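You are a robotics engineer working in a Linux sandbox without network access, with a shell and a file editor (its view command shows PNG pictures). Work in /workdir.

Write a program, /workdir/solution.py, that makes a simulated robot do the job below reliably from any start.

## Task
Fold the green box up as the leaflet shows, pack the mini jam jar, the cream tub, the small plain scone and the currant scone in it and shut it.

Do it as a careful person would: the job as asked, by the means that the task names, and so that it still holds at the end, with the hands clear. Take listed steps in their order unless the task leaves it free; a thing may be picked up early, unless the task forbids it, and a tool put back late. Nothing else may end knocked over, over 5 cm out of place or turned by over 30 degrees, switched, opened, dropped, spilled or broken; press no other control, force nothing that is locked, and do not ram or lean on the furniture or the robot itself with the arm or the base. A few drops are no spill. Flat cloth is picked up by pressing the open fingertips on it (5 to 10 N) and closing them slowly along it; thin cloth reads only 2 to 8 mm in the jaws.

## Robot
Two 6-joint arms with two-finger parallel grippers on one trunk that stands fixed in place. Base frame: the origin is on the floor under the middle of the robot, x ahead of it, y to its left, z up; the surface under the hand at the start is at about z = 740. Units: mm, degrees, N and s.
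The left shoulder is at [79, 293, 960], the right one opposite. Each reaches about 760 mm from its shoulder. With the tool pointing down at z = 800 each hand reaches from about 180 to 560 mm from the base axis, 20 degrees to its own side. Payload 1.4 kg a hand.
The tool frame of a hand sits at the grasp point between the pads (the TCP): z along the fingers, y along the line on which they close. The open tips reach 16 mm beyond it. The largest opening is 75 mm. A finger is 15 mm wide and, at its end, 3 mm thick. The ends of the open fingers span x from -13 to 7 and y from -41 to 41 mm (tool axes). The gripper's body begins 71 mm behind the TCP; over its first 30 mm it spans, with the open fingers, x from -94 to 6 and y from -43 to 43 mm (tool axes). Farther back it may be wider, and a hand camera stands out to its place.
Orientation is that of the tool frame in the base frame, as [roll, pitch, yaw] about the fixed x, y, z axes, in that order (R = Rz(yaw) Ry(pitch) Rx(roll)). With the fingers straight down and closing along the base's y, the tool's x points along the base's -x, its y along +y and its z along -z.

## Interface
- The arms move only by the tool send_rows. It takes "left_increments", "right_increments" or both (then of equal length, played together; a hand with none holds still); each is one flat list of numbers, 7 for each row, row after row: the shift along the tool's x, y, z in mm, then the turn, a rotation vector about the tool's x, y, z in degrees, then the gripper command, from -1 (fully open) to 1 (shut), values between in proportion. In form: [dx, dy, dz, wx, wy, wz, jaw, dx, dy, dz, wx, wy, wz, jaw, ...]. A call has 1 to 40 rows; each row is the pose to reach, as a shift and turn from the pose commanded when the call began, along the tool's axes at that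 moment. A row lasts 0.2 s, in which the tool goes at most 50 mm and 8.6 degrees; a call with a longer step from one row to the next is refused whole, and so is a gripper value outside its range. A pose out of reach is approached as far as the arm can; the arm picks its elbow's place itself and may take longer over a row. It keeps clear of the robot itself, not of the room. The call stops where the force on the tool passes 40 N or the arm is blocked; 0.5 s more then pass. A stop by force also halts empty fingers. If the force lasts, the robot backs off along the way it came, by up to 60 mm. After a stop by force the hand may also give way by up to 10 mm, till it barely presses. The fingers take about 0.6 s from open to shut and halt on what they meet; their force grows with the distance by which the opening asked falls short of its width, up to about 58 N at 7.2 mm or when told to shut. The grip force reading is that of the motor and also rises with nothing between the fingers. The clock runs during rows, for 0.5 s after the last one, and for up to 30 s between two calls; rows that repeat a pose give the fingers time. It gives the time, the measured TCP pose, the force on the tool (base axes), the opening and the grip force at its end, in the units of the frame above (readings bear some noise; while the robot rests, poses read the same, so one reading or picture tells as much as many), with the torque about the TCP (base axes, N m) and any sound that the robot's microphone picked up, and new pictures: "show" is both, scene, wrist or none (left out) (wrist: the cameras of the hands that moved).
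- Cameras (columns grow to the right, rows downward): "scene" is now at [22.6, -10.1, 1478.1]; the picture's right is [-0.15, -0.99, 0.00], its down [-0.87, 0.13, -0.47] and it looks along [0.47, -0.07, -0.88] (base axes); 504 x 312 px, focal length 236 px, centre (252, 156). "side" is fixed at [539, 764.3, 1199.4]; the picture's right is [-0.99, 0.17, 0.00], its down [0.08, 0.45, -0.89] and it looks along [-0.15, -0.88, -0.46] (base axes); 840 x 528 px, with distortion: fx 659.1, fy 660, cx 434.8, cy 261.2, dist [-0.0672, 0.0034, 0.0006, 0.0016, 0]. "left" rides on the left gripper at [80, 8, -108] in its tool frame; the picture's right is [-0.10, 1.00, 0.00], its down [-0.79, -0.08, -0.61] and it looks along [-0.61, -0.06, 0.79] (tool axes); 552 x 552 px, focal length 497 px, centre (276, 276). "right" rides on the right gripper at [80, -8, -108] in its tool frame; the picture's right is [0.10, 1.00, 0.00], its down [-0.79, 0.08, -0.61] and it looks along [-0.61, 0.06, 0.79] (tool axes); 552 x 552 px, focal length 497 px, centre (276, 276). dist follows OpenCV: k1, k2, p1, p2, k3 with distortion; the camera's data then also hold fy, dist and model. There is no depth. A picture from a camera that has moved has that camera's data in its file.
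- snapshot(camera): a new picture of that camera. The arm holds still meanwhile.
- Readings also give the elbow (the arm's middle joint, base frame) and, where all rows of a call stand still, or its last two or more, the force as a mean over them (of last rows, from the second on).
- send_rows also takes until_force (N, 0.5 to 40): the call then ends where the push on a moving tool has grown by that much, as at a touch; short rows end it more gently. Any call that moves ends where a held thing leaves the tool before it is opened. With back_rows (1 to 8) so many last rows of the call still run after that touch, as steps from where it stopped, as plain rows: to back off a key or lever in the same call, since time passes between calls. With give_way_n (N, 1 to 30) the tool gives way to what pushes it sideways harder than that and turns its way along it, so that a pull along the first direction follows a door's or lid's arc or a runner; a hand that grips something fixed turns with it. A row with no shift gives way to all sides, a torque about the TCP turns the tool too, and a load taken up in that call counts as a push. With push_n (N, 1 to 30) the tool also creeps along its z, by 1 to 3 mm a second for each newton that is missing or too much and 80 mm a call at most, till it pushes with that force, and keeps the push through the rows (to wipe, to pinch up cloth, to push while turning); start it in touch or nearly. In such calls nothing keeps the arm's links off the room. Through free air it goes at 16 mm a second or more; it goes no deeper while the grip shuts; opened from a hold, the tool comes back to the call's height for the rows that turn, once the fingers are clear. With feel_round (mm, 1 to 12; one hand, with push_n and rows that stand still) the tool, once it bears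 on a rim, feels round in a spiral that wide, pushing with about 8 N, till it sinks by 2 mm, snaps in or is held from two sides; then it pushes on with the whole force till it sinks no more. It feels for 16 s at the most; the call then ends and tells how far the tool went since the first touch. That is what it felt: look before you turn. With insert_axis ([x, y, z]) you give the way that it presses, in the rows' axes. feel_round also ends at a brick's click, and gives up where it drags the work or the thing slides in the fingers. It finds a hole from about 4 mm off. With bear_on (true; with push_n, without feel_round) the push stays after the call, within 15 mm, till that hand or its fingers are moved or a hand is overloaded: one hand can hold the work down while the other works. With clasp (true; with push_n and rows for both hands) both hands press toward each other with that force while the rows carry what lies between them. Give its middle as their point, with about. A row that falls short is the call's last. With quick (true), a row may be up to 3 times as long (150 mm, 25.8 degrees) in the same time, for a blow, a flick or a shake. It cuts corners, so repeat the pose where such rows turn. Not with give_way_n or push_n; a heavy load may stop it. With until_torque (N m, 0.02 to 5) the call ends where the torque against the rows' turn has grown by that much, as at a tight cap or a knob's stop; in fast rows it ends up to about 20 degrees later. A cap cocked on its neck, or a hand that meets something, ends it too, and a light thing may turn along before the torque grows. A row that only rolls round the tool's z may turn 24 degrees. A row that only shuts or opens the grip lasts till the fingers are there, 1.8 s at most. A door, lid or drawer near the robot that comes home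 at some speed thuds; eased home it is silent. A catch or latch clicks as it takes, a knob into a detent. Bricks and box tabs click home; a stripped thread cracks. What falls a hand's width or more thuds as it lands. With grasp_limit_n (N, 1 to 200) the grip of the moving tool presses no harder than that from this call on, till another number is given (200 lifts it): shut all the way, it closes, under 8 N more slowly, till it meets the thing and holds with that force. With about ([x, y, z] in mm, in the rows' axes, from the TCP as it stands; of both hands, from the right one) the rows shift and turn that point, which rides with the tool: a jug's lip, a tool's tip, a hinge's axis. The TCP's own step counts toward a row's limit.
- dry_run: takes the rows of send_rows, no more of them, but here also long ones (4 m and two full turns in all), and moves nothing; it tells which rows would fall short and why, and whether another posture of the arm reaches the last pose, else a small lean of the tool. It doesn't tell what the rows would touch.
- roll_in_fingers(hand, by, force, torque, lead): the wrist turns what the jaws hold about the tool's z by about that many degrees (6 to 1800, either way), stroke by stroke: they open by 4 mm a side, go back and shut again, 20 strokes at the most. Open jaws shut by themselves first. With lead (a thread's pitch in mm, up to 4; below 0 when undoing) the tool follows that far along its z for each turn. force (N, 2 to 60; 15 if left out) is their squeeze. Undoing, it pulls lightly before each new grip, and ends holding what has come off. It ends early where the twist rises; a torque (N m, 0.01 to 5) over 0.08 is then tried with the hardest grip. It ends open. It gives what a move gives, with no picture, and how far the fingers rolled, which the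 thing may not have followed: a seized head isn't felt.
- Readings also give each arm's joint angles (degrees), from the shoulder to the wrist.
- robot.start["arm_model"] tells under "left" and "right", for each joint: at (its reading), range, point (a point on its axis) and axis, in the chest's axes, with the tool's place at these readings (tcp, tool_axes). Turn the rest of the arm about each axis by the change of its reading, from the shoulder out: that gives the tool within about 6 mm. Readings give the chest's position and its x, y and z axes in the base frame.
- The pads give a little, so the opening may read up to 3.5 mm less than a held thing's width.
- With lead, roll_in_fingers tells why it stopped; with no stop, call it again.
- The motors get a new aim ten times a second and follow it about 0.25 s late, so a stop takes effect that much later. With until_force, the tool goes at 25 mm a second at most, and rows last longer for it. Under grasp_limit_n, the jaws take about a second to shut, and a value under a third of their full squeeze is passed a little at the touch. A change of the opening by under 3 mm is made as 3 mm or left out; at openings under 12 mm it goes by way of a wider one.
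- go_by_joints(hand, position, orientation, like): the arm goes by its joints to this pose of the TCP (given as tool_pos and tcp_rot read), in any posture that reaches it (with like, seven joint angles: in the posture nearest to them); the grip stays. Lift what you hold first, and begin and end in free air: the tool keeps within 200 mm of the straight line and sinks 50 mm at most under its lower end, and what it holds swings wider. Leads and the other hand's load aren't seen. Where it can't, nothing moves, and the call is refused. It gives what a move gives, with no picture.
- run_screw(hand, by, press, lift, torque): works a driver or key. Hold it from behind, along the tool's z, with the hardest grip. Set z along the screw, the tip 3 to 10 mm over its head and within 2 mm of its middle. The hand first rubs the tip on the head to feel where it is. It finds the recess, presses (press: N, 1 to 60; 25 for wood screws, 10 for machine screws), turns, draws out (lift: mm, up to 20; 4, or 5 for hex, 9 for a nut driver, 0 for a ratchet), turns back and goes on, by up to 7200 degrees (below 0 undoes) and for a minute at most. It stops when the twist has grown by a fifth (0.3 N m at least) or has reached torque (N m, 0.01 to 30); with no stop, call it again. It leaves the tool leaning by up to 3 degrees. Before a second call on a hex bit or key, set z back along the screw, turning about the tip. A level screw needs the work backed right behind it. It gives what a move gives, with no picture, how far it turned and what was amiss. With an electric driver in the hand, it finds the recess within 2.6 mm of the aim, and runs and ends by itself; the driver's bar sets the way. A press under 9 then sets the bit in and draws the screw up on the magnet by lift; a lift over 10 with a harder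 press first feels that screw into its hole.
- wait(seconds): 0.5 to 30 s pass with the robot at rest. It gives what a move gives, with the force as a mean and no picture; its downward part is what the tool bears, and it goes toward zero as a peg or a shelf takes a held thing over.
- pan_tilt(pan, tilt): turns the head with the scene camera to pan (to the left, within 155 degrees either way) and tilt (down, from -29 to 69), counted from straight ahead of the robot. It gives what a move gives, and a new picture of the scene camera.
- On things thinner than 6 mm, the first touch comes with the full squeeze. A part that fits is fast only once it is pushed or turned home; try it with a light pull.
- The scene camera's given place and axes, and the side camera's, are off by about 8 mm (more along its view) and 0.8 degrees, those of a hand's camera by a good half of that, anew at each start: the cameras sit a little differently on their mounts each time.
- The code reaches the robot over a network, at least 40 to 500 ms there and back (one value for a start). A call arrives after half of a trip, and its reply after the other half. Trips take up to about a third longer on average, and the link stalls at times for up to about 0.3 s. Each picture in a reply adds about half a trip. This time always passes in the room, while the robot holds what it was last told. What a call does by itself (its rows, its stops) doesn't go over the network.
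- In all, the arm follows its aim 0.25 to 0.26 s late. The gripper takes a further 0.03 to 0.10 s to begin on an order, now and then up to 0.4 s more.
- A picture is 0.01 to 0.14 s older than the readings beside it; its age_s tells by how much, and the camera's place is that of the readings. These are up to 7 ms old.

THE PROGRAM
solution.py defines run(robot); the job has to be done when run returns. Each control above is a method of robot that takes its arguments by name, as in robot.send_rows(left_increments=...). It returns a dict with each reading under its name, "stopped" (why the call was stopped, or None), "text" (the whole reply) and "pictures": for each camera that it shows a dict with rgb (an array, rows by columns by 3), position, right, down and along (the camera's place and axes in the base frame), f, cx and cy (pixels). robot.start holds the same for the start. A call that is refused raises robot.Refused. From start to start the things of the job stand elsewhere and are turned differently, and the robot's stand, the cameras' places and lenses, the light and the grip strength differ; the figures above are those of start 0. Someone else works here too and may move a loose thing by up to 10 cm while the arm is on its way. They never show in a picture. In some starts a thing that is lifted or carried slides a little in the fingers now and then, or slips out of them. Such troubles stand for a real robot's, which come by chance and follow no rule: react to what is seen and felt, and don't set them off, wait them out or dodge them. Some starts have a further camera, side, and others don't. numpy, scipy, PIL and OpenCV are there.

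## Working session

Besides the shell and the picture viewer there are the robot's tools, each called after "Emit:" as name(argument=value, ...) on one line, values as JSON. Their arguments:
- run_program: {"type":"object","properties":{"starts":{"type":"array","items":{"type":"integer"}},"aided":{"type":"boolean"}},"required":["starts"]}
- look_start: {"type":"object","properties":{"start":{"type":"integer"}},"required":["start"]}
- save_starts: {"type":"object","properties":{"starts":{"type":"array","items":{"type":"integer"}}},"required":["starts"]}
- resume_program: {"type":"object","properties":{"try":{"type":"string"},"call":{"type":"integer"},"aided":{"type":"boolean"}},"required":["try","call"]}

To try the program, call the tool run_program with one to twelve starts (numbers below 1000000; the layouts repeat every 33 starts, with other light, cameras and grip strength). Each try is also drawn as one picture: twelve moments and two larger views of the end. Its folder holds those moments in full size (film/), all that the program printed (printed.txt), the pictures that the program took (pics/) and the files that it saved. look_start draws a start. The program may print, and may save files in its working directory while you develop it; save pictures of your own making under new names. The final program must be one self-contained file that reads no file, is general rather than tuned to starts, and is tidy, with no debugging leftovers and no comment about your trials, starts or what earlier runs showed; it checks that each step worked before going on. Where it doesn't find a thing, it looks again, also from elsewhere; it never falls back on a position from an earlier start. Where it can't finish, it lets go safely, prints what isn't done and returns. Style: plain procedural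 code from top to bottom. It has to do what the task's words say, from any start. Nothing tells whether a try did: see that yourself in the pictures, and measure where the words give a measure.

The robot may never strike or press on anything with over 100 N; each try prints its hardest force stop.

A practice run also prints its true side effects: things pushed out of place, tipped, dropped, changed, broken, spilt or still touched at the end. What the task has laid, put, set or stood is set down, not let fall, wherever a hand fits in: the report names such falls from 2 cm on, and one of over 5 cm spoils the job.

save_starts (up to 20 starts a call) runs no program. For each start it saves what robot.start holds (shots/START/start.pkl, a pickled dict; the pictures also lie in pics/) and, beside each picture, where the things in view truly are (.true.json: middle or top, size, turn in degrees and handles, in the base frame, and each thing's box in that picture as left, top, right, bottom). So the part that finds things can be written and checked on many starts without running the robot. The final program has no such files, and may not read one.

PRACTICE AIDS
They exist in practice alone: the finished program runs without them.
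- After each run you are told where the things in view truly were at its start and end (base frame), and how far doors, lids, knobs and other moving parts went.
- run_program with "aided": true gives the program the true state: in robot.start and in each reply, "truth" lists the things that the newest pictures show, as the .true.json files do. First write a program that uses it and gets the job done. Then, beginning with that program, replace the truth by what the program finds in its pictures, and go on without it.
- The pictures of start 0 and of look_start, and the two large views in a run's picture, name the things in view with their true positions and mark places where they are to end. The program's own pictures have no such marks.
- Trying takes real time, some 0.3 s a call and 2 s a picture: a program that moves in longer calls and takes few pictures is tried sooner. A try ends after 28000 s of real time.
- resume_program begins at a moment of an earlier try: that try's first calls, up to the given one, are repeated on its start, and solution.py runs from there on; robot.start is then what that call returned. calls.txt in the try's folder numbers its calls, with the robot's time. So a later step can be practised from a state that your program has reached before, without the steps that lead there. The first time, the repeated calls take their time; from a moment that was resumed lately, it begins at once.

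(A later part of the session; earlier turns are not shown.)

```bash
cd /workdir; cat src/f_carry.py
```

```text
# ---------------------------------------------------------------- going about and looking

HEAD_TILT = 58


def eased(hand, p):
    """The pose, leant toward the hand's shoulder as far as its reach asks."""
    way = S.arm[hand].links[0][:2] - p[:2]
    for extra in range(0, 60, 5):
        leant = p.copy()
        leant[4:6] += extra * way / np.linalg.norm(way)
        if reaches(hand, leant, margin=6):
            return leant
    return p


def route(hand, p, height):
    """Poses that lead up to a height, across, and down to a pose."""
    start, end = (changed(q, z=max(q[2], height)) for q in (here(hand), p))
    count = int(np.linalg.norm(end[:3] - start[:3]) / 80) + 2
    return [eased(hand, q) for q in np.linspace(start, end, count)] + [p]


def travel(hand, p, height=175):
    return move(hand, *route(hand, p, height), step=40, spin=7)


def rest_pose(hand):
    return pose(SIDE[hand] * 415, 280, 280, 0, (0, -30), 75)


def rest(*hands):
    """Take hands out of the head camera's view of the table."""
    paths = {hand: route(hand, rest_pose(hand), 175) for hand in hands or HANDS
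             if np.linalg.norm((here(hand) - rest_pose(hand))[:3]) > 30}
    if paths:
        move_both(paths, step=40, spin=7)


def viewpoint(hand, target, height, yaw, lean=(0, 0), sight=(-78, 0, 124)):
    """A pose, with the fingertips at a height, from which a hand's camera sees a point."""
    way = S.arm[hand].links[0][:2] - target[:2]
    for extra in range(0, 55, 5):
        p = pose(*target, yaw, lean + extra * way / np.linalg.norm(way), 75)
        axes = tool_pose(p)[1]
        ray = axes @ sight
        eye = target + ray * (height - target[2] + (axes @ (78, 0, -124))[2]) / ray[2]
        p[:3] = eye + axes @ (-78, 0, 124)
        if ray[2] < -30 and reaches(hand, p, margin=7):
            return p
    return None


def look(*cameras):
    """Correct the estimate by new pictures. Returns the last one that fitted, if any."""
    fitted = None
    for camera in cameras:
        shot = take(camera)
        if camera != "scene" and not S.arm[camera].mounted and fit_fingertips(shot):
            shot = take(camera)
        fitted = shot if fit_box(shot) else fitted
    compare()  #DEV
    return fitted


def look_from(hand, point, height, yaw, lean=(0, 0), over=130):
    """Look at a point of the box with a hand's camera. The yaw is for the right hand."""
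    s = SIDE[hand]
    p = viewpoint(hand, on_box(pose(*point))[:3], height, s * yaw, np.multiply(lean, (s, 1)))
    if p is None:
        return None
    travel(hand, p, max(over, height))
    return look(hand)


def locate_blank():
    """Find the flat blank with the head camera."""
    rest()
    for _ in range(3):
        shot = take("scene")
        score, box = find_blank(shot)
        if score > 0.5:
            expect(BOX, box, [8, 8, 2], afresh=True)
            fit_box(shot)
            S.x[BOX.stop - 1] = wrap(S.x[BOX][2])
            compare()  #DEV
            return shot
    raise Failed("the flat box is not to be seen")


def calibrate():
    """Learn the arms' errors from pictures of the flat blank in several postures."""
    views = ((0, 20, 150, 0, (0, 0)), (60, -25, 110, 70, (0, 0)), (110, 15, 100, 0, (20, -10)),
             (0, -35, 90, 100, (0, -15)), (80, 105, 100, -30, (10, -25)))
    for hand, s in SIDE.items():
        for _ in range(3):
            locate_blank()
            seen = [look_from(hand, (*turned((s * x, y), -S.x[BOX][2]) + (0, 45), 0), height, yaw, lean)
                    for x, y, height, yaw, lean in views]
            if sum(shot is not None for shot in seen) > 1:
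                break
        else:
            raise Failed(f"the {hand} hand's camera does not find the box")


# ---------------------------------------------------------------- picking and placing

TIPS_UP = 12


def spot_all(shot, names):
    """Note where the named things stand. Returns the names of those that did not show."""
    missing = []
    for kind in KINDS:
        wanted = [name for name in names if THINGS[name] == kind]
        known = [S.things[name] for name in S.things if THINGS[name] == kind and name not in wanted]
        found = spot_things(shot, kind, TABLE, len(wanted) + len(known), 0.35) if wanted else []
        found = [p for p in found if all(np.linalg.norm(p - q) > 35 for q in known)][:len(wanted)]
        if len(found) == 2 and wanted[0] in S.things:
            found.sort(key=lambda p: np.linalg.norm(p - S.things[wanted[0]]))
        S.things.update(zip(wanted, found))
        missing += wanted[len(found):]
    log("spotted", {n: S.things[n].round() for n in names if n not in missing}, missing)  #DEV
    return missing


def find_things(names):
    """Find things with the head camera, turning it to either side if need be."""
    rest()
    missing = spot_all(take("scene"), names)
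    for pan in (25, -25, 0) if missing else ():
        shot = take("scene", call("pan_tilt", pan=pan, tilt=HEAD_TILT)["pictures"]["scene"])
        missing = spot_all(shot, missing)
    if missing:
        raise Failed(f"the {missing[0]} is not to be seen")


def spot_closely(hand, name, span, least):
    """Where a thing stands by a hand's camera, within a span of where it is thought to be."""
    steps = np.arange(-span - 75, span + 75, 1.5)
    places = S.things[name] + np.stack(np.meshgrid(steps, steps), -1)
    found = spot_things(take(hand), THINGS[name], places, 2, least)
    others = [S.things[other] for other in S.things if other != name]
    found = [p for p in found if abs(p - S.things[name]).max() < span
             and all(np.linalg.norm(p - q) > 25 for q in others)]
    log("close", name, [p - S.things[name] for p in found], found)  #DEV
    return found[0] if found else None


def grasp_pose(place, yaw, lean, gap=75, z=TIPS_UP):
    """Jaws round an upright thing, the hand leaning toward its camera."""
    ahead = turned((0, 12 * np.tan(np.radians(lean - 21))), yaw)
    return pose(*place + ahead, z, yaw, turned((0, -lean), yaw), gap)


def crowding(hand, p, name):
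    """By how many mm a hand in a pose comes too near to anything but the named thing."""
    joints, margin = joints_for(hand, p)
    if margin < 5 or not reaches(hand, changed(p, (0, 0, 50))):
        return np.inf
    spheres = body_spheres(hand, joints, p[6])
    centres, radii = spheres[:-7, :3], spheres[:-7, 3]
    if platform_room(spheres) < 12 or (spheres[:, 0] + spheres[:, 3]).max() > S.table_end - 15:
        return np.inf
    gaps = [np.hypot(room(S.air_room, centres), np.maximum(centres[:, 2] - 145, 0)) - 12]
    gaps += [np.hypot(np.maximum(np.linalg.norm(centres[:, :2] - place, axis=1) - 26, 0),
                      np.maximum(centres[:, 2] - 42, 0)) - 6
             for other, place in S.things.items() if other != name]
    if crease("back") > 45:
        local = np.c_[turned(spheres[:, :2] - S.x[BOX][:2], -S.x[BOX][2]), spheres[:, 2]]
        for middle, half in (((0, 0, 0), (110, 65, 70)), ((0, 65, 0), (150, 8, 250))):
            gaps.append(np.linalg.norm(np.maximum(abs(local - middle) - half, 0), axis=1) - 8)
    return sum(max((spheres[:len(gap), 3] - gap).max(), 0) for gap in gaps)


def best_grasp(name, place, hands, leans):
    """Cost, hand, yaw and lean of the best way to hold a thing at a place."""
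    options = []
    for hand in hands:
        out = place - S.arm[hand].links[0][:2]
        heading = np.degrees(np.arctan2(-out[0], out[1]))
        options += [(crowding(hand, grasp_pose(place, heading + twist, lean), name) + abs(twist) / 20
                     + abs(lean - 22) / 15 + np.linalg.norm(out) / 200, hand, heading + twist, lean)
                    for twist in (0, 20, -20, 45, -45, 70, -70, 90, -90) for lean in leans]
    return min(options)


def holds(hand):
    return 22 < S.reply[hand + "_finger_gap"] < 66


def set_jaws(hand, gap, **options):
    move(hand, *[changed(here(hand), gap=gap)] * 6, **options)


def pick(name, hands, leans):
    """Take a thing up, looking for it anew if it has gone. Returns the hand and its lean."""
    for attempt in range(6):
        if attempt:
            find_things([name])
        cost, hand, yaw, lean = best_grasp(name, S.things[name], hands, leans)
        log("grasp", name, round(cost, 1), hand, round(yaw), lean)  #DEV
        if np.isinf(cost):
            return None
        rest(OTHER[hand])
        view = viewpoint(hand, np.r_[S.things[name], 30], 150, yaw, sight=(-45, 0, 124))
        travel(hand, view)
        place = spot_closely(hand, name, 60, 0.3)
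        if place is None:
            continue
        S.things[name], p = place, grasp_pose(place, yaw, lean)
        if np.isinf(crowding(hand, p, name)):
            continue
        travel(hand, changed(p, z=58), 100)
        if spot_closely(hand, name, 14, 0.2) is None:
            continue
        move(hand, p, step=12)
        if tip(hand)[2] < TIPS_UP + 8:
            set_jaws(hand, 0, grasp_limit_n=KINDS[THINGS[name]][3])
            state(hand, "closed " + name)  #DEV
            move(hand, changed(p, z=58, gap=0), step=12)
            if holds(hand):
                S.held = hand, name, p
                return hand, lean
        set_jaws(hand, 75, grasp_limit_n=200)
    raise Failed(f"the {name} could not be picked up")


def bring(hand, *poses, step=22):
    """Take the held thing through poses. Returns whether it is still in the jaws."""
    poses = [changed(p, gap=0) for p in poses]
    if holds(hand) and not move(hand, *poses, step=step, spin=5):
        call("wait", seconds=1)
        if holds(hand):
            move(hand, poses[-1], step=step, spin=5)
    return holds(hand)


def carry(hand, name, p):
    """Carry the held thing to above a pose, no higher than need be."""
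    for height in (66, 100, 160):
        poses = route(hand, changed(p, z=height), height)
        if all(crowding(hand, changed(q, gap=50), name) < 8 for q in poses[1:-2]):
            break
    return bring(hand, *poses)


def set_down(hand, name, *poses):
    """Lower the held thing through poses and open the jaws. Returns whether it came along."""
    arrived = bring(hand, *poses[:-1], changed(poses[-1], -Z), step=12)
    state(hand, "put " + name)  #DEV
    set_jaws(hand, 2 * KINDS[THINGS[name]][0] + 10, grasp_limit_n=200)
    S.held = None
    move(hand, eased(hand, changed(here(hand), z=max(here(hand)[2], 60))), step=20)
    return arrived


# ---------------------------------------------------------------- making room

OUTLINE = EDGE_POINT[EDGE_CUT][::3, :2]
# Where leaning grippers come low while they fold: half width, and from and to in y.
WORK_ZONES = ((395, -100, 110), (330, -175, 215), (200, -260, 500))


def blank_crowding(box):
    """How badly the flat blank fits at a place."""
    points = turned(OUTLINE, box[2]) + box[:2]
    return (np.sum(np.maximum(18 - room(S.air_room, points), 0) ** 2)
            + np.sum(np.maximum(PLATFORM_Y + 10 - points[:, 1], 0) ** 2))


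def choose_site():
    """Where the blank has room, and so have the hands that lean out to either side of it."""
    def cost(site):
        hands = np.array([(-315, 20), (315, 20), (130, 130)]) + site[:2]
        return (blank_crowding(site) + 8 * np.sum(np.maximum((90, 90, 50) - room(S.air_room, hands), 0) ** 2)
                + 0.03 * site[0] ** 2 + 2 * (site[1] - 400) ** 2)

    return min((np.array([x, y, 0.0]) for x in range(-130, 101, 5) for y in (395, 400, 405)), key=cost)


def next_stage(box, site):
    """Where to drag the blank next on its way to the site."""
    way = np.r_[site[:2] - box[:2], wrap(site[2] - box[2])]
    stages = np.ceil(max(np.linalg.norm(way[:2]) / 60, abs(way[2]) / 16))
    if stages <= 1:
        return box + way
    shifts = [np.array([x, y, 0]) for x in range(-40, 41, 10) for y in range(-40, 41, 10)]
    return box + way / stages + min(shifts, key=lambda d: blank_crowding(box + way / stages + d) + d @ d)


def in_the_way(site, margin):
    """The cells of the table's map that the blank crosses on its way or that the folding needs."""
    box, cells = S.x[BOX], on_blank(TABLE, S.x[BOX], margin + 30)
    for _ in range(14):
        box = next_stage(box, site)
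        cells |= on_blank(TABLE, box, margin + 35)
    x, y = (TABLE - site[:2]).transpose(2, 0, 1)
    for half, near, far in WORK_ZONES:
        cells |= (abs(x) < half + margin) & (y > near - margin) & (y < far + margin)
    return cells


def parking_place(name, barred, hand, lean):
    """Cost and pose of the nearest free place to which a hand with this lean can bring a thing."""
    places = TABLE[::3, ::3].reshape(-1, 2)
    costs = np.linalg.norm(places - S.things[name], axis=1) / 20 + 1000 * barred[::3, ::3].ravel()
    costs += 5 * np.maximum(50 - room(S.floor_room, places), 0) + np.maximum(100 - room(S.air_room, places), 0)
    span = np.linalg.norm(places - S.arm[hand].links[0][:2], axis=1)
    costs += np.maximum(span - 455 - 4.5 * lean, 0) + np.maximum(span - 540, 0) / 10 + np.maximum(340 - places[:, 1], 0)
    for other in S.things.keys() - {name}:
        costs += 3 * np.maximum(110 - np.linalg.norm(places - S.things[other], axis=1), 0)
    options = [(best_grasp(name, places[k], [hand], [lean]), k) for k in np.argsort(costs)[:40:8]]
    (cost, _, yaw, _), k = min(options, key=lambda option: option[0][0] + costs[option[1]])
    return cost + costs[k], places[k], grasp_pose(places[k], yaw, lean)


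def park(name, barred):
    """Move a thing out of the barred cells of the table's map."""
    for _ in range(5):
        grasps = [best_grasp(name, S.things[name], [hand], [lean]) for hand in HANDS for lean in (5, 14, 22, 32, 42, 47)]
        plans = [(cost + parking_place(name, barred, hand, lean)[0], hand, lean)
                 for cost, hand, _, lean in grasps if cost < min(grasps)[0] + 12]
        if not plans:
            raise Failed(f"the {name} is out of reach")
        cost, hand, lean = min(plans)
        if pick(name, [hand], [lean]):
            _, place, p = parking_place(name, barred, hand, lean)
            log("park", name, place, round(cost), lean)  #DEV
            carry(hand, name, p)
            if set_down(hand, name, p):
                S.things[name] = place
                return
        find_things([name])
    raise Failed(f"the {name} could not be moved")


def clear_site(site):
    """Move the things that are in the way of the folding."""
    for _ in range(8):
        find_things(list(THINGS))
        needed = in_the_way(site, 0)
        names = [name for name in THINGS if room(1.0 * needed, S.things[name]) > 0.5]
        if not names:
            return
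        name = min(names, key=lambda n: best_grasp(n, S.things[n], HANDS, (22, 42))[0])
        park(name, in_the_way(site, 18))
    raise Failed("there is no room to fold the box")


def drag(goal):
    """Slide the blank with a pressing fingertip of each hand. It follows them only in part."""
    box = S.x[BOX].copy()
    spots = [np.array(p) for p in ((-165, 0), (165, 0), (0, 195), (0, -65), (-60, 70), (60, 70))]
    strokes = {hand: [] for hand in HANDS}
    for hand in HANDS:
        for spot in spots:
            a, b = turned(spot, box[2]) + box[:2], turned(spot, goal[2]) + goal[:2]
            ends = [eased(hand, pose(*q, 3, 0, (SIDE[hand] * 25, 0))) for q in (a - 0.2 * (b - a), b + 0.3 * (b - a))]
            if min(a[1], b[1]) > S.table_front + 25 and all(crowding(hand, q, None) < 12 for q in ends):
                strokes[hand].append(ends)
    options = [(left, right) for left in strokes["left"] for right in strokes["right"]
               if min(right[k][0] - left[k][0] for k in (0, 1)) > 60]
    if not options:
        raise Failed("the hands do not reach the flat box")
    pair = dict(zip(HANDS, max(options, key=lambda o: np.linalg.norm((o[0][0] - o[1][0])[:2]))))
    move_both({hand: route(hand, changed(a, z=12), 120) for hand, (a, b) in pair.items()}, step=35, spin=7)
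    move_both({hand: [a, changed(a, push=-7 * Z)] for hand, (a, b) in pair.items()}, step=8)
    pull = {hand: 3.5 * (b - a)[:3] / max(np.linalg.norm((b - a)[:3]), 10) - 7 * Z for hand, (a, b) in pair.items()}
    count = int(max(np.linalg.norm((b - a)[:3]) for a, b in pair.values()) / 9) + 2
    move_both({hand: [changed(q, push=pull[hand]) for q in np.linspace(a, b, count)] + [changed(b, push=-7 * Z)]
               for hand, (a, b) in pair.items()}, step=12)
    move_both({hand: [b, changed(b, z=40)] for hand, (a, b) in pair.items()}, step=15)
    log("dragged", box, "->", goal)  #DEV


def bring_blank(site):
    """Drag the blank to the site, with its lid away from the robot."""
    for attempt in range(22):
        locate_blank()
        slack = 1 + attempt // 8
        if np.linalg.norm(S.x[BOX][:2] - site[:2]) < 9 * slack and abs(S.x[BOX][2]) < 3 * slack:
            return
        clear_site(site)
        drag(next_stage(S.x[BOX], site))
    raise Failed("the flat box could not be slid into place")


def get_ready():
    """Look round, learn the arms' errors, and lay the blank out with room about it."""
    for hand in HANDS:
        jump(hand, rest_pose(hand))
    call("pan_tilt", pan=0, tilt=HEAD_TILT)
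    calibrate()
    shot = locate_blank()
    find_things(list(THINGS))
    map_room(shot)
    site = choose_site()
    log("site", site)  #DEV
    save("cal")  #DEV
    bring_blank(site)
    calibrate()
    bring_blank(site)
    clear_site(site)
```

```bash
cd /workdir; cat src/g_fold.py
```

```text
# ---------------------------------------------------------------- poses and looks for the folding

def folded(angles):
    """The estimate with some creases set otherwise."""
    x = S.x.copy()
    x[[CREASE[name] for name in angles]] = list(angles.values())
    return x


def on_panel(angles, name, point, off=0):
    """Where a point of the flat blank lies, so far off its panel's middle plane, and the panel's axes."""
    rotations, shifts = panel_frames(folded(angles))
    k = NAMES.index(name)
    return rotations[k] @ (*point, off) + shifts[k], rotations[k]


def touch(angles, name, point, off, yaw, lean, force=0, gap=0, finger=0):
    """A fingertip at a point of a panel, pushing it the way it folds."""
    place, axes = on_panel(angles, name, point, off)
    return pose(*place, yaw + S.x[BOX][2], turned(lean, S.x[BOX][2]), gap, finger, axes[:, 2] * force)


def astride(angles, name, point, heading, flip, gap=0):
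    """The jaws on either face of a panel, the hand lying in its plane toward a heading."""
    place, axes = on_panel(angles, name, point)
    along, across = -np.array([cos(heading), sin(heading), 0]), flip * np.array([-sin(heading), cos(heading), 0])
    return pose_of(place, axes @ np.c_[across, np.cross(along, across), along], gap)


def box_shift(x, y, z):
    return np.r_[turned((x, y), S.x[BOX][2]), z]


def agreement(shots, x):
    """About how many more square mm of green than of other colours the box would cover in pictures."""
    rotations, shifts = panel_frames(x)
    total = 0
    for shot in shots:
        mask = np.zeros(shot.green.shape, np.uint8)
        for k, name in enumerate(NAMES):
            corners = np.array(PANELS[name][3]) @ rotations[k][:, :2].T + shifts[k]
            cv2.fillPoly(mask, [np.int32(np.clip(project(shot, corners) - 0.5, -4000, 4000) * 8)], 1, shift=3)
        covered = (mask > shot.hidden)
        scale = np.linalg.norm(shot.eye - (*x[BOX][:2], 0)) / shot.f
        total += (2 * np.count_nonzero(shot.green[covered] > 0.13) - covered.sum()) * scale ** 2
    return total


def scan(shots, index, values, cost):
    """The one value for some entries of the estimate that fits the pictures best. Leaving the present
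    value has a cost for each unit."""
    x, scores = S.x.copy(), []
    for value in values:
        x[index] = value
        scores.append(agreement(shots, x) - min(cost * abs(value - S.x[index[0]]), 1200))
    return values[np.argmax(scores)]


def align(shots, scans, reach):
    """Bring the estimate near enough to the pictures for the fit by edges. Each scan names creases and
    the range that they may be in; reach is how far the box may have slid."""
    expected = S.x.copy()
    for share in (1, 0.5, 0.25):
        for *names, low, high in scans:
            index = [CREASE[name] for name in names]
            S.x[index] = expected[index]
            S.x[index] = scan(shots, index, np.arange(low, high + 1, 3), 80)
            expect(index, None, 3, afresh=True)
        for k, span in zip(range(BOX.start, BOX.stop), (reach, reach, reach / 3)):
            S.x[k] = scan(shots, [k], S.x[k] + np.linspace(-span, span, 11) * share, 0)
    log("aligned", S.x[BOX] - expected[BOX], [(s[0], round(expected[CREASE[s[0]]]), round(crease(s[0]))) for s in scans])  #DEV
    expect(BOX, None, [4, 4, 1.2])


def study(shots, scans=()):
    """Correct the estimate by pictures, searching wider if the box is not where it was left."""
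    before = S.x.copy(), S.cov.copy()
    for reach in (15, 60, 120):
        S.x, S.cov = before[0].copy(), before[1].copy()
        align(shots, scans, reach)
        fitted = False
        for shot in shots:
            aim_camera(shot)
            fitted = bool(fit_box(shot, 0.55)) or fitted
        if fitted:
            compare()  #DEV
            return
    raise Failed("the box is not to be made out")


def glance(*scans):
    study([take("scene")], scans)


def standby_pose(hand):
    """Beside the box, with a view of its walls or, once it is packed, of its lid."""
    s = SIDE[hand]
    if len(S.packed) == len(THINGS):
        return on_box(pose(s * 225, -25, 190, s * 80, (s * 42, -6), 75))
    return on_box(pose(s * 205, -35, 150, s * 75, (s * 6, 0), 75))


def stand_by(hand):
    if np.linalg.norm((here(hand) - standby_pose(hand))[:7]) > 25:
        travel(hand, standby_pose(hand), 150)


def inspect(hand, *scans):
    """Look at the box with the head and, from beside it, with a hand."""
    stand_by(hand)
    shots = [take("scene")]
    keep_truth()  #DEV
    shots.append(take(hand))
    keep_truth(True)  #DEV
    study(shots, scans)


def let_go(hand, gap, shift=(0, 0, 70)):
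    """Ease off, open the jaws, and leave by a shift in the box frame."""
    p = changed(here(hand), gap=gap)
    move(hand, changed(here(hand)), p, p, p, changed(p, box_shift(*shift)), step=20)


def grips_card(hand):
    return 0.9 < S.reply[hand + "_finger_gap"] < 8


# ---------------------------------------------------------------- front and back wall

def press_floor(meanwhile=()):
    """Hold the floor down with the left hand. The right one may move while the floor sinks."""
    p = on_box(pose(-25, 30, 3, 0, (-15, 8), 70))
    travel("left", changed(p, z=10 + 32 * sin(crease("floor"))), 120)
    move_both({"left": [p], "right": meanwhile} if meanwhile else {"left": [p]}, step=5)
    move("left", changed(p, push=-25 * Z), step=8)
    expect_crease("floor", 0, 0)


def draw_up_ear(hand, tilt):
    """Nothing gets under the flat blank, so an ear is drawn up by the friction at its edge."""
    s, name = SIDE[hand], hand + " back ear"

    def at_edge(angle, inward=0, up=0):
        p = touch({name: angle}, name, (s * 157.4, 89), -0.5, 0, (s * (tilt - 0.6 * angle), 0))
        return changed(p, push=on_panel({name: angle}, name, (0, 0))[1] @ (-s * inward, 0, up))

    travel(hand, changed(at_edge(0), box_shift(s * 6, 0, 12)), 100)
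    move(hand, changed(at_edge(0), box_shift(s * 4, 0, 0), push=-4 * Z), at_edge(0, 6.5, -6), step=5)
    state(hand, "edge")  #DEV
    move(hand, *[at_edge(a, 6.5, min(a / 18, 0.8)) for a in range(0, 43, 7)], step=10, spin=5)
    peek("lifted", hand)  #DEV
    move(hand, *[changed(here(hand), box_shift(s * x, 0, z)) for x, z in ((0, 0), (15, 20), (40, 30))], step=15)
    expect_crease(name, 10, 7)


def fold_back_ear(hand):
    """Get under a back ear and press it flat, so that it stays upright."""
    s, name = SIDE[hand], hand + " back ear"

    def at(angle, force=0):
        out, off, tilt = (np.interp(angle, (0, 50, 120), v) for v in ((47, 42, 42), (-8, -3, -3), (50, 40, 18)))
        p = touch({name: angle}, name, (s * (EAR_X + out), 100), off, s * angle / 8.5, (s * tilt, -10), force)
        return changed(p, z=max(p[2], 3), push=p[8:11])

    travel(hand, changed(at(0), box_shift(s * 30, 0, 30)), 110)
    move(hand, changed(at(0), box_shift(s * 25, 0, 5)), changed(at(0), box_shift(s * 15, 0, 0)), at(0), step=14)
    move(hand, *[at(a, a / 70) for a in range(15, 170, 15)], at(172, 3), at(172, 3), step=14)
    peek("flat", hand)  #DEV
    move(hand, at(150, 1), at(120), at(90), changed(at(85), box_shift(s * 10, 0, 60)), step=20)
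    expect_crease(name, 90, 3)
    expect(CREASE["back"], None, 0.2 * crease("back"))
    inspect(hand, (name, -12, 110))
    return crease(name) > 60


def ear_grip(hand, angle, lean, gap=0, force=0):
    """The jaws on the upright back ear, with the back wall at an angle."""
    y, z = turned((40, 33), angle) + (WALL_Y, CARD / 2)
    return on_box(pose(SIDE[hand] * EAR_X, y, z, 0, (0, lean), gap, push=-force * Z))


def longest_stroke(hand):
    """By how much a hand can turn the back wall in one grip: from its reach to its camera's lowest."""
    leans = [lean for lean in range(-30, 3) if reaches(hand, ear_grip(hand, crease("back"), lean), margin=10)]
    return max(leans, default=-30) + 57


def swing_back_wall(hand, end):
    """Take the back wall by its ear and turn it up. Returns the hand's pose for each angle."""
    start, lean = crease("back"), min(longest_stroke(hand) - 57, max(end - crease("back") - 51, -12))

    def at(angle, gap=0, force=0):
        return ear_grip(hand, angle, lean - (angle - start), gap, force)

    for _ in range(3):
        travel(hand, changed(ear_grip(hand, start, lean - 12, 36), box_shift(0, -15, 70)), 150)
        move(hand, at(start, 36), step=20)
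        set_jaws(hand, 0)
        state(hand, "ear")  #DEV
        if grips_card(hand):
            move(hand, *[at(a, 0, 4.5) for a in np.linspace(start, end, 5)[1:]], step=10, spin=5)
            peek("swung", "scene")  #DEV
            return at
        let_go(hand, 36, (0, -15, 70))
        inspect(hand)
    raise Failed("the back wall's ear could not be gripped")


def bend_back_wall(hand, end):
    """Bend the back wall so that it keeps a part of the angle."""
    end = min(end, crease("back") + longest_stroke(hand))
    at, stays = swing_back_wall(hand, end), 0.6 * (end - 14)
    move(hand, at(stays + 8, 0, 2), step=10, spin=5)
    let_go(hand, 36, (0, -20, 70))
    expect_crease("back", stays - 2, 3)


def start_back_wall():
    """Fold an ear and bend the back wall by it. The blank then rocks back and lifts its front."""
    press_floor()
    inspect("right")
    for tilt in (14, 12, 16, 13, 15, 11, 17, 14):
        draw_up_ear("right", tilt)
        inspect("right")
        if crease("right back ear") > 7 and fold_back_ear("right"):
            break
    else:
        raise Failed("no ear of the flat box could be lifted")
    save("ear")  #DEV
    let_go("left", 70)
    stand_by("left")
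    for end in (51, 56, 60):
        bend_back_wall("right", end)
        expect_crease("floor", crease("back"), 3)
        inspect("right", ("back", "floor", 0, 40))
        if crease("floor") > 12:
            return
    raise Failed("the back wall does not stay bent")


def rock_back():
    """Tip the blank back on its lid, which lifts its front off the table."""
    p = on_box(pose(40, 150, 5, 0, (15, -25)))
    travel("right", changed(p, z=60), 130)
    move("right", p, changed(p, z=60), step=12)
    expect_crease("floor", crease("back"), 3)
    inspect("right", ("floor", 0, 30))


def fold_front_wall():
    """Get a finger under the front wall and press it over so far that it stays upright."""
    def at(angle, force=0):
        gap, x, y = (np.interp(angle, (25, 90, 150), v) for v in ((72, 42, 32), (24, 26, 26), (-33, -30, -29)))
        return touch({"floor": 0, "front": angle}, "front", (38, -WALL_Y - 47), -2, 88, (x, y), force, gap, -1)

    for _ in range(4):
        start = max(crease("front") - 8, 25)
        if start > 25:
            press_floor()
        elif crease("floor") < 12:
            rock_back()
        travel("right", changed(at(start), box_shift(0, -30, 45)), 130)
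        move("right", at(start), step=14)
        if start == 25:
            press_floor([at(31, 1.4)])
        expect_crease("front", start + 5, 6)
        glance()
        peek("pressed", "scene"); state("right")  #DEV
        force = sweep("right", at, start + 8, 165, 1.9)
        peek("over", "scene")  #DEV
        move("right", *[at(a, force * (a - 90) / 80) for a in (150, 130, 110, 90)], at(75),
             changed(at(75), box_shift(0, -25, 45)), step=20)
        let_go("left", 70, (0, 0, 120))
        stand_by("left")
        expect_crease("front", 86, 3)
        expect_crease("floor", crease("back"), 3)
        for hand in HANDS:
            expect_crease(hand + " front ear", -36, 6)
        inspect("right", ("floor", 0, 30), ("front", 0, 100), ("left front ear", "right front ear", -45, 6))
        if crease("front") > 72:
            return
    raise Failed("the front wall does not stay up")


def front_grip(hand, angles, gap=0, force=0):
    s = SIDE[hand]
    return changed(astride(angles, "front", (s * 58, -100), s * 18 - 90, s, gap), push=-force * Z)


def hold_front(hand, site):
    """Take the box by its front wall and hold it down at the site."""
    for _ in range(3):
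        p = front_grip(hand, {}, 40)
        p[3:6] = front_grip(hand, {"front": min(crease("front"), 100 - crease("floor"))})[3:6]
        travel(hand, changed(p, -60 * tool_pose(p)[1][:, 2]), 160)
        move(hand, p, step=20)
        set_jaws(hand, 0)
        state(hand, "front")  #DEV
        if grips_card(hand):
            upright = {"floor": 0, "front": 88}
            lifted = changed(front_grip(hand, upright), 6 * Z)
            expect(BOX, site)
            move(hand, lifted, changed(front_grip(hand, upright), 6 * Z), front_grip(hand, upright),
                 front_grip(hand, upright, 0, 7), step=10)
            expect_crease("floor", 0, 0.5)
            expect_crease("front", 88, 1.5)
            inspect(OTHER[hand])
            return
        let_go(hand, 40)
        inspect(hand, ("floor", 0, 30), ("front", 50, 100))
    raise Failed("the front wall could not be gripped")


# ---------------------------------------------------------------- ears and side walls

def fold_front_ear(hand):
    s, name = SIDE[hand], hand + " front ear"

    def at(angle, force=0):
        return touch({name: angle}, name, (s * (EAR_X + 42), -103), -5, s * (angle / 4.9 - 20), (s * 12, -8), force)

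    for _ in range(3):
        start = min(crease(name), 60)
        travel(hand, at(start - 25), 120)
        move(hand, *[at(a, np.clip((a - start) / 70, 0, 2.5)) for a in np.arange(start - 20, 170, 15)],
             at(172, 2.5), at(172, 2.5), step=14)
        peek("flat", hand)  #DEV
        move(hand, at(150, 1), at(120), at(90), changed(at(85), z=110), step=20)
        expect_crease(name, 94, 3)
        inspect(hand, (name, -42, 110))
        if crease(name) > 70:
            return
    raise Failed(f"the {name} does not stay in")


def flap_pose(hand, outer, curl, roll, gap=0, force=0, out=36, y=-5, pitch=32, off=None):
    """One fingertip on the back of a side's inner wall. The side is up by outer and bent over by curl."""
    s, top = SIDE[hand], min(max(curl / 2, curl - 13), 90)
    off = -4 - 26 * np.tan(np.radians(max(0, 100 - roll - outer - curl))) if off is None else off
    place, axes = on_panel({hand + " outer": outer, hand + " top": top, hand + " inner": curl - top, "floor": 0},
                           hand + " inner", (s * (INNER_X + out), y), off)
    gap = np.clip((105 - s * to_box(place)[0]) / cos(roll), 0, 70) if gap is None else gap
    tool = turn(Z * S.x[BOX][2]) @ turn(Y * s * roll) @ turn(X * pitch) @ FINGERS_DOWN
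    return pose_of(place, tool, gap, -s, axes[:, 2] * force)


def raise_side(hand):
    """Bend a side up so that it stays off the table. The other hand lifts the box to let a finger under."""
    s, holder = SIDE[hand], OTHER[hand]

    def at(outer, curl=0, force=0, off=None):
        return flap_pose(hand, outer, curl, 50, 0, force, 42, 0, 12, off)

    for _ in range(3):
        low, under = changed(here(holder)), changed(at(0, off=0), 3 * Z)
        move(holder, low, changed(low, 45 * Z), step=15)
        travel(hand, changed(under, box_shift(s * 36, 0, 10)), 115)
        move(hand, under, step=20)
        move(holder, low, changed(low, push=-12 * Z), step=12)
        move(hand, *[at(a, a / 4, a / 75) for a in (25, 37, 50, 62, 75, 88)], step=15)
        peek("up", "scene")  #DEV
        move(hand, at(65, 10, 0.3), at(38), changed(at(33), box_shift(s * 25, 0, 0)),
             changed(at(33), box_shift(s * 25, 0, 90)), step=20)
        expect_crease(hand + " outer", 40, 3)
        inspect(hand, (hand + " outer", 0, 60))
        if crease(hand + " outer") > 25:
            return
    raise Failed(f"the {hand} side does not stay up")


def roll_side(hand):
    """Stand a side up and roll its inner wall over the ears, till the open jaws are astride both."""
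    start = flap_pose(hand, crease(hand + " outer") - 6, 0, 50, 45)
    travel(hand, changed(start, box_shift(SIDE[hand] * 25, 0, 0)), 150)
    move(hand, flap_pose(hand, crease(hand + " outer") - 2, 0, 50, 45), step=20)
    for stage in ((65, 4, 50, 45, 0.6), (90, 25, 48, 52, 2), (90, 60, 42, 52, 3), (90, 90, 30, None, 3.5),
                  (90, 105, 24, None, 4), (90, 125, 17, None, 4), (90, 150, 6, None, 3)):
        move(hand, flap_pose(hand, *stage), step=12, spin=4)
        peek(stage[:2], "scene+" + hand)  #DEV


def seat_pose(hand, z, gap, force=0, inward=0):
    """The jaws astride a side wall, with the palm over its top."""
    return on_box(pose_of((SIDE[hand] * (99.5 - inward), 10, z), turn(X * 41) @ FINGERS_DOWN, gap, 0, -force * Z, 82))


def seat_side(hand):
    """Pinch the inner wall home and press on the top till its tabs click into the floor."""
    move(hand, seat_pose(hand, 32, 38, inward=14), seat_pose(hand, 17, 36, inward=12), step=12)
    for _ in range(3):
        move(hand, *[seat_pose(hand, 17, 0)] * 6, grasp_limit_n=200)
        move(hand, *[seat_pose(hand, 17, 0)] * 2, grasp_limit_n=6)
        state(hand, "pinched")  #DEV
        heard = ""
        for force in (12, 17, 21, 24):
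            move(hand, seat_pose(hand, 14, 0, force), step=8)
            state(hand, force)  #DEV
            heard += S.reply.get("heard") or ""
            if "click" in heard:
                break
        move(hand, seat_pose(hand, 14, 0, 8), step=10, grasp_limit_n=200)
        peek("seated", "scene+" + hand)  #DEV
        if "click" in heard:
            for part, angle in (("outer", 90), ("top", 90), ("inner", 90), ("front ear", 90), ("back ear", 90)):
                expect_crease(f"{hand} {part}", angle, 1)
            return
        move(hand, seat_pose(hand, 20, 0), *[seat_pose(hand, 20, 22, inward=5)] * 3, step=10)
    raise Failed(f"the {hand} side wall does not lock")


def fold_box():
    start_back_wall()
    save("back")  #DEV
    fold_front_wall()
    save("front")  #DEV
    site = np.array([S.x[BOX][0], 388, 0])
    fold_left(site)
    save("left")  #DEV
    fold_right(site)
    save("right")  #DEV
    lock_sides()


def fold_left(site):
    hold_front("right", site)
    fold_front_ear("left")
    if not any(fold_back_ear("left") for _ in range(3)):
        raise Failed("the left back ear does not stay in")
    raise_side("left")
    for _ in range(4):
        bend_back_wall("left", 96)
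        inspect("left", ("back", 10, 70))
        if crease("back") > max(33, 87 - longest_stroke("right")):
            break
    let_go("right", 40, (20, 0, 90))
    inspect("right", ("floor", 0, 45))


def fold_right(site):
    stand_by("right")
    hold_front("left", site)
    fold_front_ear("right")
    raise_side("right")


def lock_sides():
    at = swing_back_wall("right", 89)
    move("right", at(89, 0, 15), step=10)
    expect_crease("back", 87, 2)
    let_go("left", 40, (-20, 0, 90))
    inspect("left")
    save("up")  #DEV
    roll_side("left")
    seat_side("left")
    let_go("right", 36, (0, -10, 70))
    inspect("right")
    save("one")  #DEV
    roll_side("right")
    seat_side("right")
    for hand in HANDS:
        move(hand, seat_pose(hand, 18, 0))
        let_go(hand, 30, (0, -20, 100))
        stand_by(hand)
    inspect("right")
```

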